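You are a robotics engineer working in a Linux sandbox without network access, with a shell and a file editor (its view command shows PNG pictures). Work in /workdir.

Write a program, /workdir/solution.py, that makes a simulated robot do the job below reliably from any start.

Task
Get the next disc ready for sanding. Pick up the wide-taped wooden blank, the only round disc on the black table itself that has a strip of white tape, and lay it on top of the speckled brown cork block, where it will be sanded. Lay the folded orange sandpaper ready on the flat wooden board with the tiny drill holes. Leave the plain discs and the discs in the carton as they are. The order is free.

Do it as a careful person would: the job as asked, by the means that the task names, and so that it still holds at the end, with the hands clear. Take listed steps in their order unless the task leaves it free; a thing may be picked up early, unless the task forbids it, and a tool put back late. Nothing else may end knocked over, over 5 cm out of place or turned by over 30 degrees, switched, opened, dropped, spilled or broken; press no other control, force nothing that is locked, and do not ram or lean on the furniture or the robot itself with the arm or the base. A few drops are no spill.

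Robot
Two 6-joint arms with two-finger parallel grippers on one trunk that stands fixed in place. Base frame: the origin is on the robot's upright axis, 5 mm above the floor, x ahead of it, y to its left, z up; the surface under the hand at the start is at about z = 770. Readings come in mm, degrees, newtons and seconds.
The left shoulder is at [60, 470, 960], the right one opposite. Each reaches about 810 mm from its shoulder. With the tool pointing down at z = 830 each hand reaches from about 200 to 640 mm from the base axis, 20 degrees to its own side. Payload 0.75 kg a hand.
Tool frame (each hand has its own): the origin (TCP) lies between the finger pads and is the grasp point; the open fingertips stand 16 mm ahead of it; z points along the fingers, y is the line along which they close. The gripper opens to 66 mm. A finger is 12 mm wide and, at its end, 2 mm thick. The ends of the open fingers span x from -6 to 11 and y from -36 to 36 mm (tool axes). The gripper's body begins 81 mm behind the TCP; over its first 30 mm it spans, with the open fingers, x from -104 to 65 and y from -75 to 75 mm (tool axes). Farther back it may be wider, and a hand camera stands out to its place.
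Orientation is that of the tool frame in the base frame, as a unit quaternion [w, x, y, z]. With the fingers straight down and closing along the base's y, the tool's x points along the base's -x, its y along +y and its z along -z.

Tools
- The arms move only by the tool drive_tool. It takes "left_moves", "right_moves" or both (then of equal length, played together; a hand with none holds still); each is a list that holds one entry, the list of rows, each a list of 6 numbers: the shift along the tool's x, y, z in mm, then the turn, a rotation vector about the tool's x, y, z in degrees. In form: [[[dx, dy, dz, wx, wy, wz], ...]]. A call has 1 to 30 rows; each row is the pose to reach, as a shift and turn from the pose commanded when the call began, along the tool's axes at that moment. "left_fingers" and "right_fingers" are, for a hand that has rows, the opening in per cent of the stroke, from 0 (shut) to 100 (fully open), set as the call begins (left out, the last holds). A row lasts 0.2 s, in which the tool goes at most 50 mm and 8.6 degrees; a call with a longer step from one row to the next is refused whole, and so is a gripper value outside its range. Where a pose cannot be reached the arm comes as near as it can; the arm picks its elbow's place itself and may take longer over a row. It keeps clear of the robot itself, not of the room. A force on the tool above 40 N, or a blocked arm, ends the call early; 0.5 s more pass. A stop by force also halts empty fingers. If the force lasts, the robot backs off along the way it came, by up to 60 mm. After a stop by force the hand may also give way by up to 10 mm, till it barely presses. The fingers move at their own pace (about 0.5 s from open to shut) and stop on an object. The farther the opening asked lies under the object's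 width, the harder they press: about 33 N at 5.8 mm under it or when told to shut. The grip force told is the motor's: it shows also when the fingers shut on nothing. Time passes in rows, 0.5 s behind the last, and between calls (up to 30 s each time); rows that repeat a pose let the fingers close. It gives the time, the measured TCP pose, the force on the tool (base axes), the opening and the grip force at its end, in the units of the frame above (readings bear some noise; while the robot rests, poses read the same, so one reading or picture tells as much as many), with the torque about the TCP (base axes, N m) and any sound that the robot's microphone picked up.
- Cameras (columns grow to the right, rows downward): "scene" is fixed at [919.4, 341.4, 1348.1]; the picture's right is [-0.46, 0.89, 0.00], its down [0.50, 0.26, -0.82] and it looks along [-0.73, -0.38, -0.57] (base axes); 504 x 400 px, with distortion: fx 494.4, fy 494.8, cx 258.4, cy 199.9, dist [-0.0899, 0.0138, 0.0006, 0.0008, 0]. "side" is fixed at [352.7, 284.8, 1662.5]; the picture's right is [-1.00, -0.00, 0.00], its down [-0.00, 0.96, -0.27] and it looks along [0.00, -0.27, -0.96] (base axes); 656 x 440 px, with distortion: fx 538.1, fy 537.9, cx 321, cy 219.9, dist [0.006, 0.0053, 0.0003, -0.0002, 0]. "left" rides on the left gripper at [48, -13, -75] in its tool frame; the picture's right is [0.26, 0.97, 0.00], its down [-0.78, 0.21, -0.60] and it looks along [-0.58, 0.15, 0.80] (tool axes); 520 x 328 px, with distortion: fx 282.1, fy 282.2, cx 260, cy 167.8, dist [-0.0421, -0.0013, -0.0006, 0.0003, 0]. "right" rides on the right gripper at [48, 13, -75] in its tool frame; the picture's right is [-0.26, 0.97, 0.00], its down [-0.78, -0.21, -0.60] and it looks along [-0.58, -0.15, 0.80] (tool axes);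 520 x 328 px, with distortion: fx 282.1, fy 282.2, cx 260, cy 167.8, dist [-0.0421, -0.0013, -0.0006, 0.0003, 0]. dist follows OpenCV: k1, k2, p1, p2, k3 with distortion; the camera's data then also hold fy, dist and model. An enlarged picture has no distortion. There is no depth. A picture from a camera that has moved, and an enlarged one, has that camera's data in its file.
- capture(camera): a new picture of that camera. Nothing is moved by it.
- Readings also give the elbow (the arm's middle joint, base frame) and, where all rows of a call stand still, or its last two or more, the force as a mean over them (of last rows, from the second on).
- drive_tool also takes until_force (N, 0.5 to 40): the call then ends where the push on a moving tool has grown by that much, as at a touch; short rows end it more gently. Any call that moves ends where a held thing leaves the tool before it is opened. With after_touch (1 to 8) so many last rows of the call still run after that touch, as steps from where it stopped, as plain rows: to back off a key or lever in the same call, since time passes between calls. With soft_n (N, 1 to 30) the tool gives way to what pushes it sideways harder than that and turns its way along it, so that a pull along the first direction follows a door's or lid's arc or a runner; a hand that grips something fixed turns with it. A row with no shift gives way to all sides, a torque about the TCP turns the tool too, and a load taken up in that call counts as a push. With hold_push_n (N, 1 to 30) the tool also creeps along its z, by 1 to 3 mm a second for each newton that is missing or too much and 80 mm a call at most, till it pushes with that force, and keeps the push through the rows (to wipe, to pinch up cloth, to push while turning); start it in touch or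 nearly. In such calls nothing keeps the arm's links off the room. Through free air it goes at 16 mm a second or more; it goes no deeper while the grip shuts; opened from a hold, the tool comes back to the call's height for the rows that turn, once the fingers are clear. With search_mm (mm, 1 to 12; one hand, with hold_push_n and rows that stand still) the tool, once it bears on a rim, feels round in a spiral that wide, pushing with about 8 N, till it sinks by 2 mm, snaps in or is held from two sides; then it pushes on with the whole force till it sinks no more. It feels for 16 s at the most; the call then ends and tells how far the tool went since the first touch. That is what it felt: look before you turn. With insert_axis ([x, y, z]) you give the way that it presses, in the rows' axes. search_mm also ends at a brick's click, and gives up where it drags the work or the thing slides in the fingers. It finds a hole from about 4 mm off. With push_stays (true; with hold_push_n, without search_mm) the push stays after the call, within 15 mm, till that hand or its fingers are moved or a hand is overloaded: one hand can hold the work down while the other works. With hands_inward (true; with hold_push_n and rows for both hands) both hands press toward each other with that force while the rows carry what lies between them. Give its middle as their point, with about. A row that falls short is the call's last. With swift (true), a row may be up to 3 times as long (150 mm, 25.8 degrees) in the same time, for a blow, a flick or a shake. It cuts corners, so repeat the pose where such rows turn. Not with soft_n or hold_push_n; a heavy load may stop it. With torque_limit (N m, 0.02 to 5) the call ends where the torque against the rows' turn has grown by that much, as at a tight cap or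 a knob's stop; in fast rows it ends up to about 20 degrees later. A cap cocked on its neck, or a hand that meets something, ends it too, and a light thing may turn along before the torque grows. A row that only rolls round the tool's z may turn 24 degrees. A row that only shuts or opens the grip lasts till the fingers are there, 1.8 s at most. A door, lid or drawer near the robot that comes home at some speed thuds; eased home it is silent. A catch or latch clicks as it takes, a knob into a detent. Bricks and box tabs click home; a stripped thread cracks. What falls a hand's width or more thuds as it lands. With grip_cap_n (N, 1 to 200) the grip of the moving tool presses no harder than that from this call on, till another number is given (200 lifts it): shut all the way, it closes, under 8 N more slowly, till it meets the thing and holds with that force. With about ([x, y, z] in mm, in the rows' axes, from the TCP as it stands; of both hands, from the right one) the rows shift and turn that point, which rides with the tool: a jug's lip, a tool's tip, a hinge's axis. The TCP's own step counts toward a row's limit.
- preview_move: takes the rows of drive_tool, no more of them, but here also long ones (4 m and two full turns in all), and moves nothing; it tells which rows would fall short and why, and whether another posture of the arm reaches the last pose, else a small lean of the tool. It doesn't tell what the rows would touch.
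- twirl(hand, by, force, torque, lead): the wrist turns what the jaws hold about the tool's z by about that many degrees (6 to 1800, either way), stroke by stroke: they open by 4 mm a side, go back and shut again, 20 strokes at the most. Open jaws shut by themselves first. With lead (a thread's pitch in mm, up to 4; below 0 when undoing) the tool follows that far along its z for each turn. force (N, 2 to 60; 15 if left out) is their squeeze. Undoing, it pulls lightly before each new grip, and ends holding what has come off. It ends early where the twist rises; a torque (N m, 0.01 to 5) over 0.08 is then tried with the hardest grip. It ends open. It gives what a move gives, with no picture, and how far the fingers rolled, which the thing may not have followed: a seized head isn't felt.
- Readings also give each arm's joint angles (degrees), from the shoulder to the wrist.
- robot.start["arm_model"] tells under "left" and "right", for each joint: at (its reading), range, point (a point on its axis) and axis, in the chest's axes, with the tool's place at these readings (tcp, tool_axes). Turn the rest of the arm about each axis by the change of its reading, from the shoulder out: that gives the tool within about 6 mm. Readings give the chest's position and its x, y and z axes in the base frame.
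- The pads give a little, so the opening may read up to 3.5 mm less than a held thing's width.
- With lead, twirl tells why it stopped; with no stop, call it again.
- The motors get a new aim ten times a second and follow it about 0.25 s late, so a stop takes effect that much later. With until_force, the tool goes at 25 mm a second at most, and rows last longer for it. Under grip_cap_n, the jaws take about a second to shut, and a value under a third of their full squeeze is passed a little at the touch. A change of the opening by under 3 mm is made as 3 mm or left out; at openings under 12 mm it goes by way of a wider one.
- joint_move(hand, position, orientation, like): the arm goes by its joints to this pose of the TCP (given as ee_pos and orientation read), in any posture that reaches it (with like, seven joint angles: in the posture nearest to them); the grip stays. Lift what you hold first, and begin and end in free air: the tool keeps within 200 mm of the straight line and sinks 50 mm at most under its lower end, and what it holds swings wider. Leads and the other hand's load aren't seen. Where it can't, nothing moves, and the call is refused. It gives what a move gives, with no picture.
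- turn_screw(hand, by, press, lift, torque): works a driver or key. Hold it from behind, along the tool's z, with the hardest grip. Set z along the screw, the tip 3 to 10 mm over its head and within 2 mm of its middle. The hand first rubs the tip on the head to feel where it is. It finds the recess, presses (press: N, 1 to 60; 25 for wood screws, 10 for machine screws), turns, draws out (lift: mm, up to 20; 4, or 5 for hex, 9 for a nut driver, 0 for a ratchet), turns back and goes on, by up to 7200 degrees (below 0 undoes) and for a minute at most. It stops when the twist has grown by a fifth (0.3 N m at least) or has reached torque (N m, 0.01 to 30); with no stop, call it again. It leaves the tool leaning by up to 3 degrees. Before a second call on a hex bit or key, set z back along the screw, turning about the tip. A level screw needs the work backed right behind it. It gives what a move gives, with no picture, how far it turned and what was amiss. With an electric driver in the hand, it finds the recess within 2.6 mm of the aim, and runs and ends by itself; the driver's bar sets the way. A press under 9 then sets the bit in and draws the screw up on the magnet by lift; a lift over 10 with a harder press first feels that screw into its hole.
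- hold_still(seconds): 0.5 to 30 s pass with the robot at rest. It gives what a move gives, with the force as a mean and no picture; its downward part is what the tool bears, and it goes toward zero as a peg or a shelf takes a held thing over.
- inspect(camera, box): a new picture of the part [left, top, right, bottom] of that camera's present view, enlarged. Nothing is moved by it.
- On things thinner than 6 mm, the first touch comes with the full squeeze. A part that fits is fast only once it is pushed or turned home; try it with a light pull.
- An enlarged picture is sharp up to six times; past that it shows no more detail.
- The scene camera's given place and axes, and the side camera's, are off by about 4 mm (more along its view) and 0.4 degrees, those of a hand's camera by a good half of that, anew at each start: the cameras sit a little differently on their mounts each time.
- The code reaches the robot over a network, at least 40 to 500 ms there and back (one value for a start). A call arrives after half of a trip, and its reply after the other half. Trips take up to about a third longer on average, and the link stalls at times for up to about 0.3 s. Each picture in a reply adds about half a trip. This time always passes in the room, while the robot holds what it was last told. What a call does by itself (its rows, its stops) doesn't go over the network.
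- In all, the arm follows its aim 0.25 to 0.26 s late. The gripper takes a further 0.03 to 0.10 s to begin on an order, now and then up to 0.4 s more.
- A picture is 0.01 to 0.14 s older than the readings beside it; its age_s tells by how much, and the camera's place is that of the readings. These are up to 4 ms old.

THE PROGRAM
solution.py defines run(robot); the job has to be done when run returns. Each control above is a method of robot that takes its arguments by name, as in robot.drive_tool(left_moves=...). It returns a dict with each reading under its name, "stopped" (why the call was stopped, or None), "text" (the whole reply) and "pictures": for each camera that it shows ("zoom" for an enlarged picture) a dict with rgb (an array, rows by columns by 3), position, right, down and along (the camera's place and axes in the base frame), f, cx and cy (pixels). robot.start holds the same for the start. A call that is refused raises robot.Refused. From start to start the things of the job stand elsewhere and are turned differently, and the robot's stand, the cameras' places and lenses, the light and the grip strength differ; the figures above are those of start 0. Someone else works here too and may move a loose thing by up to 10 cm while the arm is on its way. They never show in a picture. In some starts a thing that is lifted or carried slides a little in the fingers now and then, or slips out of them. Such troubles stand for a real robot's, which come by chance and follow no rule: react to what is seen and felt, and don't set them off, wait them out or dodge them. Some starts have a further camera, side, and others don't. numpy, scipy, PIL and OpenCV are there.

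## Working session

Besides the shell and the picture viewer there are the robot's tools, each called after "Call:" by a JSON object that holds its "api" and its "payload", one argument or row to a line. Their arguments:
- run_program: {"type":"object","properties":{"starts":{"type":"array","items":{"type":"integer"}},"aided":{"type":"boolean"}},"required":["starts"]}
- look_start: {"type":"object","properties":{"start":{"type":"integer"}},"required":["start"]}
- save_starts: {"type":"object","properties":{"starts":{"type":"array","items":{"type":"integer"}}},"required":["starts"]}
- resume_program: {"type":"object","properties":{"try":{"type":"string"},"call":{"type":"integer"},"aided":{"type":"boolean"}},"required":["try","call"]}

Start 0 reads:
clock: 0.0
left_ee_pos: [309.8, 171.8, 1058.0]
left_orientation: [-0.003, 0.0, 1.0, 0.005]
left_wrist_force: [0.3, -0.3, 0.0]
left_moment: [-0.01, 0.06, 0.0]
left_grip_width: 65.9
left_finger_force: 0.2
left_joint angles: [50.1, 6.2, 0.0, 82.7, -0.1, 91.8, 50.0]
left_elbow: [118.9, 400.1, 1252.0]
right_ee_pos: [336.7, -107.4, 1006.7]
right_orientation: [-0.005, -0.001, 1.0, -0.004]
right_wrist_force: [-0.1, -0.1, 0.1]
right_moment: [0.0, -0.07, 0.01]
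right_grip_width: 65.9
right_finger_force: 0.1
right_joint angles: [52.6, 20.1, 0.0, 72.8, 0.2, 87.9, 52.4]
right_elbow: [157.0, -344.0, 1221.1]
chest position: [-0.2, -0.0, 959.9]
chest axes: [[1.0, 0.0003, 0.0], [-0.0003, 1.0, 0.0], [0.0, 0.0, 1.0]]
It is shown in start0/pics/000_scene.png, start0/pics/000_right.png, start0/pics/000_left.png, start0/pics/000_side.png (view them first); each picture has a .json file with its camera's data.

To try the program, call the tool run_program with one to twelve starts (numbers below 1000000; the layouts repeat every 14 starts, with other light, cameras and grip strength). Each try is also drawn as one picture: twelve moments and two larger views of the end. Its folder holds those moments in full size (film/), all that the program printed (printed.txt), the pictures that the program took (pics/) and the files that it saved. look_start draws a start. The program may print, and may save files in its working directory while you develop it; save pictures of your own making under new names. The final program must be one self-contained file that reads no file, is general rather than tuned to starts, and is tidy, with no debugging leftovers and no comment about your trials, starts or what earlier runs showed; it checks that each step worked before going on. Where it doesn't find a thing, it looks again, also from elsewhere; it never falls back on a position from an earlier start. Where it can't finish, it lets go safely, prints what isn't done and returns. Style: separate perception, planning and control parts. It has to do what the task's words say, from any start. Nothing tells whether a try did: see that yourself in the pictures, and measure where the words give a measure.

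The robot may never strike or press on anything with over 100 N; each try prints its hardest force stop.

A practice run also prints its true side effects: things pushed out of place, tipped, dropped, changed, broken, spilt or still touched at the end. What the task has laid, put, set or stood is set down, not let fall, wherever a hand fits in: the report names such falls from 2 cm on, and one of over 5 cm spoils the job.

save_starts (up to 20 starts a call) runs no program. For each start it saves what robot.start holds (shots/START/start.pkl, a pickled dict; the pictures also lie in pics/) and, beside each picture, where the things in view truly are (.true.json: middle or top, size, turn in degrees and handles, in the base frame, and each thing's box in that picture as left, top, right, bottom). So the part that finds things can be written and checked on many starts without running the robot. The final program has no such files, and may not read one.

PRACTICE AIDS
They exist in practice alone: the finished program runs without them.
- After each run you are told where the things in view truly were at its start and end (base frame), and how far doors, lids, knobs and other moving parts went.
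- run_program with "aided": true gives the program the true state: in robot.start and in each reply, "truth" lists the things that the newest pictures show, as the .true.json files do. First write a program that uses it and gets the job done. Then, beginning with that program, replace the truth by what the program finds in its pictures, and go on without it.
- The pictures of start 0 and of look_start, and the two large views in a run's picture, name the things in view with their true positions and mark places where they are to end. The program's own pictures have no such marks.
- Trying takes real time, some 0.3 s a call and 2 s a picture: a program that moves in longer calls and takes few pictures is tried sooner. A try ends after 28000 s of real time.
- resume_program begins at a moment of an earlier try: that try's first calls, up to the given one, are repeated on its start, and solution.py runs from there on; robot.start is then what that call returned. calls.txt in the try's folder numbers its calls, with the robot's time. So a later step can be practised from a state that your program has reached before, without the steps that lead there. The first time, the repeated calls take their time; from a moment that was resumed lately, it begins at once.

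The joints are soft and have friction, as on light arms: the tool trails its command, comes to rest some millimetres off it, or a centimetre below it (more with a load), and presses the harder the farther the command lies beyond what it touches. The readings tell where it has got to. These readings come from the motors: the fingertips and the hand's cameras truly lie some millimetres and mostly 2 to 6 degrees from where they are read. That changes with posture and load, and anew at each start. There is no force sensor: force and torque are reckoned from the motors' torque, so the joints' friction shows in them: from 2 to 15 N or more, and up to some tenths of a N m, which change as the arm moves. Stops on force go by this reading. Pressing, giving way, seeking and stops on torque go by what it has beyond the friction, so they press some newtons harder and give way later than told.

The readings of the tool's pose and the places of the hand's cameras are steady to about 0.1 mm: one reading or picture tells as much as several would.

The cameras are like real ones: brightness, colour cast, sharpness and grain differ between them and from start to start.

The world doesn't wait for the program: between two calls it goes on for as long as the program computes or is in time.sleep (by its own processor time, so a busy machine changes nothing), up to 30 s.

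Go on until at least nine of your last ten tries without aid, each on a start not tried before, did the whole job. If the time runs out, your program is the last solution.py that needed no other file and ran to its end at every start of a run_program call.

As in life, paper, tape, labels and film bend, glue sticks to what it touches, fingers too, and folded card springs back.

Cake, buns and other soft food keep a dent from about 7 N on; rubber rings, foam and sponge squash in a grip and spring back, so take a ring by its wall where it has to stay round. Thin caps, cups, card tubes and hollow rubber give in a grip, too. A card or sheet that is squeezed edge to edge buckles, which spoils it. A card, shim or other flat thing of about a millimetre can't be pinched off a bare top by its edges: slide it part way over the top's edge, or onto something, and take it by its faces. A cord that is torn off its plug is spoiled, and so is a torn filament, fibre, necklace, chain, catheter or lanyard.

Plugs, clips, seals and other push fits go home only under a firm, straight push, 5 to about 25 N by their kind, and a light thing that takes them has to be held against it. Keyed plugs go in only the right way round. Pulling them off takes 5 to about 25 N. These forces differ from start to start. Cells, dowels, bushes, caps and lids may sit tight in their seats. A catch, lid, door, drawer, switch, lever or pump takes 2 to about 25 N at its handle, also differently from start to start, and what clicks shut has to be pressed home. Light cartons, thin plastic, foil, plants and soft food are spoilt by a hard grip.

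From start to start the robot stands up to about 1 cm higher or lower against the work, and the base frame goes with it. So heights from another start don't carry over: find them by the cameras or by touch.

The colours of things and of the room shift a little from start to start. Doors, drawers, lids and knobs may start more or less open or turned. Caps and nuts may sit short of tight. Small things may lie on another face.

```bash
cd /workdir; ls -laR . | head -50; cat start0/pics/*.json; nproc; python3 -c "import cv2, scipy, numpy; print(cv2.__version__, scipy.__version__, numpy.__version__)"
```

```text
.:
total 16
drwxr-xr-x  4 agent agent 4096 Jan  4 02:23 .
drwxr-xr-x 22 root  root  4096 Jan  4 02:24 ..
drwxr-xr-x  2 agent agent 4096 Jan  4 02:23 pics
drwxr-xr-x  3 agent agent 4096 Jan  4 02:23 start0

./pics:
total 8
drwxr-xr-x 2 agent agent 4096 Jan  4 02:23 .
drwxr-xr-x 4 agent agent 4096 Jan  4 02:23 ..

./start0:
total 12
drwxr-xr-x 3 agent agent 4096 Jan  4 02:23 .
drwxr-xr-x 4 agent agent 4096 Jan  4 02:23 ..
drwxr-xr-x 2 agent agent 4096 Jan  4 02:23 pics

./start0/pics:
total 1244
drwxr-xr-x 2 agent agent   4096 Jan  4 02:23 .
drwxr-xr-x 3 agent agent   4096 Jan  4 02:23 ..
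-rw-r--r-- 1 agent agent    276 Jan  1  1970 000_left.json
-rw-r--r-- 1 agent agent 241175 Jan  1  1970 000_left.png
-rw-r--r-- 1 agent agent    273 Jan  1  1970 000_right.json
-rw-r--r-- 1 agent agent 267901 Jan  1  1970 000_right.png
-rw-r--r-- 1 agent agent    274 Jan  1  1970 000_scene.json
-rw-r--r-- 1 agent agent 288151 Jan  1  1970 000_scene.png
-rw-r--r-- 1 agent agent    271 Jan  1  1970 000_side.json
-rw-r--r-- 1 agent agent 445871 Jan  1  1970 000_side.png
{"position": [262.1, 158.1, 1134.1], "right": [-0.2564, 0.9665, 0.0125], "down": [0.7796, 0.1991, 0.5938], "along": [0.5713, 0.1619, -0.8046], "f": 282.1, "cx": 260.0, "cy": 167.8, "fy": 282.2, "dist": [-0.0421, -0.0013, -0.0006, 0.0003, 0], "model": "radial", "age_s": 0.052}{"position": [290.3, -94.6, 1082.6], "right": [0.2547, 0.967, -0.01], "down": [0.7826, -0.2001, 0.5896], "along": [0.5681, -0.158, -0.8077], "f": 282.1, "cx": 260.0, "cy": 167.8, "fy": 282.2, "dist": [-0.0421, -0.0013, -0.0006, 0.0003, 0], "model": "radial", "age_s": 0.04}{"position": [919.4, 341.4, 1348.1], "right": [-0.4573, 0.8893, 0.0], "down": [0.5044, 0.2594, -0.8236], "along": [-0.7324, -0.3766, -0.5672], "f": 494.4, "cx": 258.4, "cy": 199.9, "fy": 494.8, "dist": [-0.0899, 0.0138, 0.0006, 0.0008, 0], "model": "radial", "age_s": 0.065}{"position": [352.7, 284.8, 1662.5], "right": [-1.0, -0.0029, 0.0], "down": [-0.0028, 0.9642, -0.2653], "along": [0.0008, -0.2653, -0.9642], "f": 538.1, "cx": 321.0, "cy": 219.9, "fy": 537.9, "dist": [0.006, 0.0053, 0.0003, -0.0002, 0], "model": "radial", "age_s": 0.082}2
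4.12.0 1.16.1 2.3.5
```

View /workdir/start0/pics/000_scene.png

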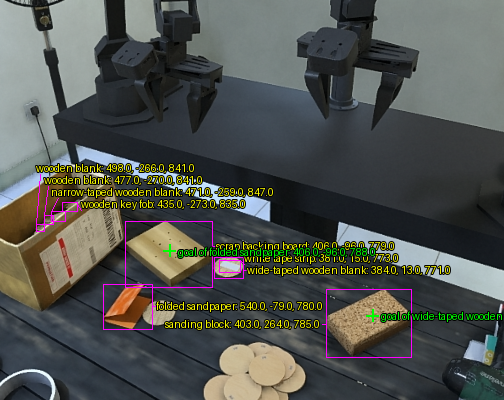

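View /workdir/start0/pics/000_side.png

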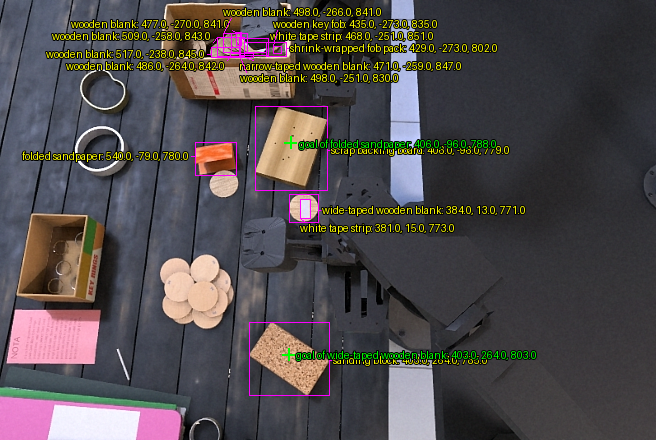

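View /workdir/start0/pics/000_left.png

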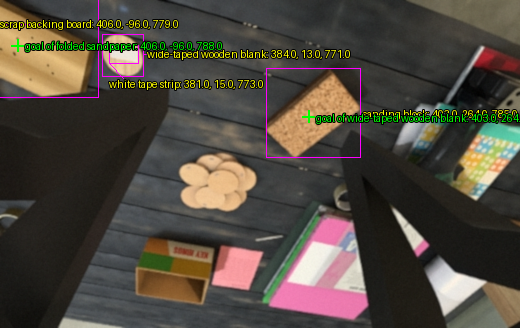

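View /workdir/start0/pics/000_right.png

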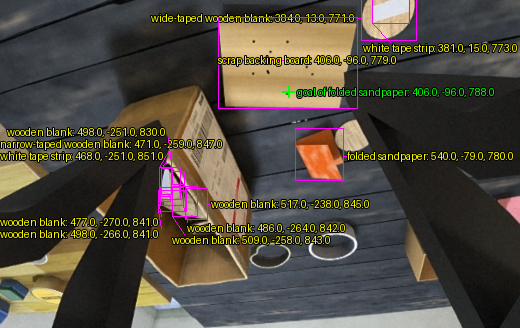

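Call:
{"api": "save_starts", "payload": {
  "starts": [0,1,2,3,4,5,6,7,8,9,10,11,12,13,14,15,16,17,18,19]
}}

```text
shots/0: start.pkl, pics/000_scene.true.json, pics/000_right.true.json, pics/000_left.true.json, pics/000_side.true.json
shots/1: start.pkl, pics/000_scene.true.json, pics/000_right.true.json, pics/000_left.true.json, pics/000_side.true.json
shots/2: start.pkl, pics/000_scene.true.json, pics/000_right.true.json, pics/000_left.true.json, pics/000_side.true.json
shots/3: start.pkl, pics/000_scene.true.json, pics/000_right.true.json, pics/000_left.true.json, pics/000_side.true.json
shots/4: start.pkl, pics/000_scene.true.json, pics/000_right.true.json, pics/000_left.true.json, pics/000_side.true.json
shots/5: start.pkl, pics/000_scene.true.json, pics/000_right.true.json, pics/000_left.true.json, pics/000_side.true.json
shots/6: start.pkl, pics/000_scene.true.json, pics/000_right.true.json, pics/000_left.true.json, pics/000_side.true.json
shots/7: start.pkl, pics/000_scene.true.json, pics/000_right.true.json, pics/000_left.true.json, pics/000_side.true.json
shots/8: start.pkl, pics/000_scene.true.json, pics/000_right.true.json, pics/000_left.true.json, pics/000_side.true.json
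shots/9: start.pkl, pics/000_scene.true.json, pics/000_right.true.json, pics/000_left.true.json, pics/000_side.true.json
shots/10: start.pkl, pics/000_scene.true.json, pics/000_right.true.json, pics/000_left.true.json, pics/000_side.true.json
shots/11: start.pkl, pics/000_scene.true.json, pics/000_right.true.json, pics/000_left.true.json, pics/000_side.true.json
shots/12: start.pkl, pics/000_scene.true.json, pics/000_right.true.json, pics/000_left.true.json, pics/000_side.true.json
shots/13: start.pkl, pics/000_scene.true.json, pics/000_right.true.json, pics/000_left.true.json, pics/000_side.true.json
shots/14: start.pkl, pics/000_scene.true.json, pics/000_right.true.json, pics/000_left.true.json, pics/000_side.true.json
shots/15: start.pkl, pics/000_scene.true.json, pics/000_right.true.json, pics/000_left.true.json, pics/000_side.true.json
shots/16: start.pkl, pics/000_scene.true.json, pics/000_right.true.json, pics/000_left.true.json, pics/000_side.true.json
shots/17: start.pkl, pics/000_scene.true.json, pics/000_right.true.json, pics/000_left.true.json, pics/000_side.true.json
shots/18: start.pkl, pics/000_scene.true.json, pics/000_right.true.json, pics/000_left.true.json, pics/000_side.true.json
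shots/19: start.pkl, pics/000_scene.true.json, pics/000_right.true.json, pics/000_left.true.json, pics/000_side.true.json
```

```bash
cd /workdir; ls -R shots/0; cat shots/0/pics/000_side.true.json; echo; python3 -c "
import pickle
d=pickle.load(open('shots/0/start.pkl','rb'))
for k,v in d.items():
    if k=='pictures':
        for c,p in v.items():
            print(c,{a:(b.shape if hasattr(b,'shape') and a=='rgb' else b) for a,b in p.items()})
    else: print(k,repr(v))
"
```

```text
shots/0:
pics
start.pkl

shots/0/pics:
000_left.json
000_left.png
000_left.true.json
000_right.json
000_right.png
000_right.true.json
000_scene.json
000_scene.png
000_scene.true.json
000_side.json
000_side.png
000_side.true.json
{"time_s": 0.0, "things": [{"name": "wide-taped wooden blank", "centre": [384.0, 13.0, 771.0], "size": [50.0, 50.0, 3.0], "yaw": -92.0, "tilt": 0, "foot_top_z": [770.0, 773.0], "box": [289, 194, 318, 222]}, {"name": "sanding block", "centre": [403.0, 264.0, 785.0], "size": [110.0, 62.0, 30.0], "yaw": -33.0, "tilt": 0, "foot_top_z": [770.0, 800.0], "box": [249, 322, 329, 395]}, {"name": "folded sandpaper", "centre": [540.0, -79.0, 780.0], "corners": [[576.0, -96.0, 774.0], [567.0, -48.0, 770.0], [504.0, -59.0, 770.0], [513.0, -107.0, 774.0]], "top_z": 801.0, "own_corners": [[504.0, -59.0, 770.0], [506.0, -67.0, 801.0], [569.0, -56.0, 801.0], [567.0, -48.0, 770.0]], "lies_open": 0.53, "box": [195, 142, 236, 175]}, {"name": "scrap backing board", "top": [406.0, -96.0, 788.0], "size": [120.0, 80.0], "yaw": 73.0}, {"name": "scrap backing board", "centre": [406.0, -96.0, 779.0], "size": [130.0, 90.0, 18.0], "yaw": 73.0, "tilt": 0, "foot_top_z": [770.0, 788.0], "box": [255, 106, 327, 190]}, {"name": "white tape strip", "centre": [468.0, -251.0, 851.0], "size": [36.0, 12.0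, 0.0], "yaw": -24.0, "tilt": 22, "foot_top_z": [847.0, 854.0], "box": [244, 42, 266, 52]}, {"name": "narrow-taped wooden blank", "centre": [471.0, -259.0, 847.0], "size": [50.0, 50.0, 3.0], "yaw": -90.0, "tilt": 22, "foot_top_z": [833.0, 861.0], "box": [239, 38, 268, 55]}, {"name": "wooden key fob", "centre": [435.0, -273.0, 835.0], "size": [42.0, 20.0, 8.0], "yaw": -75.0, "tilt": 0, "foot_top_z": [831.0, 839.0], "box": [273, 46, 281, 53]}, {"name": "white tape strip", "centre": [381.0, 15.0, 773.0], "size": [34.0, 15.0, 0.0], "yaw": -88.0, "tilt": 0, "foot_top_z": [773.0, 773.0], "box": [300, 199, 310, 218]}, {"name": "wooden blank", "centre": [477.0, -270.0, 841.0], "size": [50.0, 50.0, 3.0], "yaw": -52.0, "tilt": 22, "foot_top_z": [828.0, 855.0], "box": [236, 32, 241, 45]}, {"name": "wooden blank", "centre": [486.0, -264.0, 842.0], "size": [50.0, 50.0, 3.0], "yaw": -19.0, "tilt": 22, "foot_top_z": [829.0, 855.0], "box": [231, 33, 247, 53]}, {"name": "wooden blank", "centre": [517.0, -238.0, 845.0], "size": [50.0, 50.0, 3.0], "yaw": 118.0, "tilt": 16, "foot_top_z": [834.0, 856.0], "box": [211, 47, 240, 57]}, {"name": "wooden blank", "centre": [498.0, -251.0, 830.0], "size": [50.0, 50.0, 3.0], "yaw": -33.0, "tilt": 12, "foot_top_z": [821.0, 839.0], "box": [240, 53, 253, 57]}, {"name": "shrink-wrapped fob pack", "centre": [429.0, -273.0, 802.0], "size": [41.0, 43.0, 57.0], "yaw": -90.0, "tilt": 0, "foot_top_z": [774.0, 831.0], "box": [266, 42, 286, 56]}, {"name": "wooden blank", "centre": [498.0, -266.0, 841.0], "size": [50.0, 50.0, 3.0], "yaw": 46.0, "tilt": 22, "foot_top_z": [828.0, 853.0], "box": [223, 33, 240, 52]}, {"name": "wooden blank", "centre": [509.0, -258.0, 843.0], "size": [50.0, 50.0, 3.0], "yaw": -15.0, "tilt": 22, "foot_top_z": [830.0, 856.0], "box": [217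, 37, 244, 56]}]}
stopped None
text 'clock: 0.0\nleft_ee_pos: [309.8, 171.8, 1058.0]\nleft_orientation: [-0.003, 0.0, 1.0, 0.005]\nleft_wrist_force: [0.3, -0.3, 0.0]\nleft_moment: [-0.01, 0.06, 0.0]\nleft_grip_width: 65.9\nleft_finger_force: 0.2\nleft_joint angles: [50.1, 6.2, 0.0, 82.7, -0.1, 91.8, 50.0]\nleft_elbow: [118.9, 400.1, 1252.0]\nright_ee_pos: [336.7, -107.4, 1006.7]\nright_orientation: [-0.005, -0.001, 1.0, -0.004]\nright_wrist_force: [-0.1, -0.1, 0.1]\nright_moment: [0.0, -0.07, 0.01]\nright_grip_width: 65.9\nright_finger_force: 0.1\nright_joint angles: [52.6, 20.1, 0.0, 72.8, 0.2, 87.9, 52.4]\nright_elbow: [157.0, -344.0, 1221.1]\nchest position: [-0.2, -0.0, 959.9]\nchest axes: [[1.0, 0.0003, 0.0], [-0.0003, 1.0, 0.0], [0.0, 0.0, 1.0]]'
clock 0.0
left_ee_pos [309.8, 171.8, 1058.0]
left_orientation [-0.003, 0.0, 1.0, 0.005]
left_wrist_force [0.3, -0.3, 0.0]
left_moment [-0.01, 0.06, 0.0]
left_grip_width 65.9
left_finger_force 0.2
left_joint angles [50.1, 6.2, 0.0, 82.7, -0.1, 91.8, 50.0]
left_elbow [118.9, 400.1, 1252.0]
right_ee_pos [336.7, -107.4, 1006.7]
right_orientation [-0.005, -0.001, 1.0, -0.004]
right_wrist_force [-0.1, -0.1, 0.1]
right_moment [0.0, -0.07, 0.01]
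right_grip_width 65.9
right_finger_force 0.1
right_joint angles [52.6, 20.1, 0.0, 72.8, 0.2, 87.9, 52.4]
right_elbow [157.0, -344.0, 1221.1]
chest position [-0.2, -0.0, 959.9]
chest axes [[1.0, 0.0003, 0.0], [-0.0003, 1.0, 0.0], [0.0, 0.0, 1.0]]
scene {'position': array([ 919.4,  341.4, 1348.1]), 'right': array([-0.4573,  0.8893,  0.    ]), 'down': array([ 0.5044,  0.2594, -0.8236]), 'along': array([-0.7324, -0.3766, -0.5672]), 'f': 494.4, 'cx': 258.4, 'cy': 199.9, 'fy': 494.8, 'dist': array([-0.0899,  0.0138,  0.0006,  0.0008,  0.    ]), 'model': 'radial', 'age_s': 0.065, 'rgb': (400, 504, 3)}
right {'position': array([ 290.3,  -94.6, 1082.6]), 'right': array([ 0.2547,  0.967 , -0.01  ]), 'down': array([ 0.7826, -0.2001,  0.5896]), 'along': array([ 0.5681, -0.158 , -0.8077]), 'f': 282.1, 'cx': 260.0, 'cy': 167.8, 'fy': 282.2, 'dist': array([-0.0421, -0.0013, -0.0006,  0.0003,  0.    ]), 'model': 'radial', 'age_s': 0.04, 'rgb': (328, 520, 3)}
left {'position': array([ 262.1,  158.1, 1134.1]), 'right': array([-0.2564,  0.9665,  0.0125]), 'down': array([0.7796, 0.1991, 0.5938]), 'along': array([ 0.5713,  0.1619, -0.8046]), 'f': 282.1, 'cx': 260.0, 'cy': 167.8, 'fy': 282.2, 'dist': array([-0.0421, -0.0013, -0.0006,  0.0003,  0.    ]), 'model': 'radial', 'age_s': 0.052, 'rgb': (328, 520, 3)}
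side {'position': array([ 352.7,  284.8, 1662.5]), 'right': array([-1.    , -0.0029,  0.    ]), 'down': array([-0.0028,  0.9642, -0.2653]), 'along': array([ 8.000e-04, -2.653e-01, -9.642e-01]), 'f': 538.1, 'cx': 321.0, 'cy': 219.9, 'fy': 537.9, 'dist': array([ 0.006 ,  0.0053,  0.0003, -0.0002,  0.    ]), 'model': 'radial', 'age_s': 0.082, 'rgb': (440, 656, 3)}
arm_model {'left': {'at': [50.08, 6.18, 0.0, 82.67, -0.09, 91.84, 50.04], 'range': [[-175.0, 175.0], [-104.0, 70.0], [0.0, 0.0], [2.0, 178.0], [-175.0, 175.0], [-105.0, 126.0], [-175.0, 175.0]], 'point': [[60.0, 470.0, -48.1], [60.0, 470.0, 0.0], [60.0, 470.0, 0.0], [118.7, 399.8, 291.8], [247.0, 246.5, 295.8], [311.2, 169.8, 297.8], [310.5, 170.9, 193.1]], 'axis': [[0.0, 0.0, -1.0], [0.7669, 0.6417, 0.0], [0.0, 0.0, 0.0], [0.7669, 0.6417, 0.0], [-0.6416, 0.7668, -0.02], [0.7669, 0.6417, 0.0016], [0.0065, -0.0103, 0.9999]], 'slides': [False, False, False, False, False, False, False], 'tcp': [310.0, 171.8, 98.1], 'tool_axes': [[-1.0, -0.0002, 0.0057], [-0.0001, 0.9999, 0.0103], [-0.0057, 0.0103, -0.9999]]}, 'right': {'at': [52.56, 20.09, 0.0, 72.75, 0.21, 87.89, 52.45], 'range': [[-175.0, 175.0], [-104.0, 70.0], [0.0, 0.0], [2.0, 178.0], [-175.0, 175.0], [-105.0, 126.0], [-175.0, 175.0]], 'point': [[60.0, -470.0, -48.0], [60.0, -470.0, 0.0], [60.0, -470.0, 0.0], [156.6, -343.8, 261.3], [278.1, -185.1, 251.4], [338.8, -105.8, 246.4], [337.7, -106.7, 141.7]], 'axis': [[0.0, 0.0, 1.0], [-0.794, 0.6079, 0.0], [0.0, 0.0, 0.0], [-0.794, 0.6079, 0.0], [0.6071, 0.7931, -0.0496], [-0.7939, 0.608, 0.0036], [-0.0107, -0.008, -0.9999]], 'slides': [False, False, False, False, False, False, False], 'tcp': [336.7, -107.4, 46.7], 'tool_axes': [[-1.0, -0.0011, 0.0099], [-0.0011, 1.0, -0.008], [-0.0099, -0.008, -0.9999]]}}
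```

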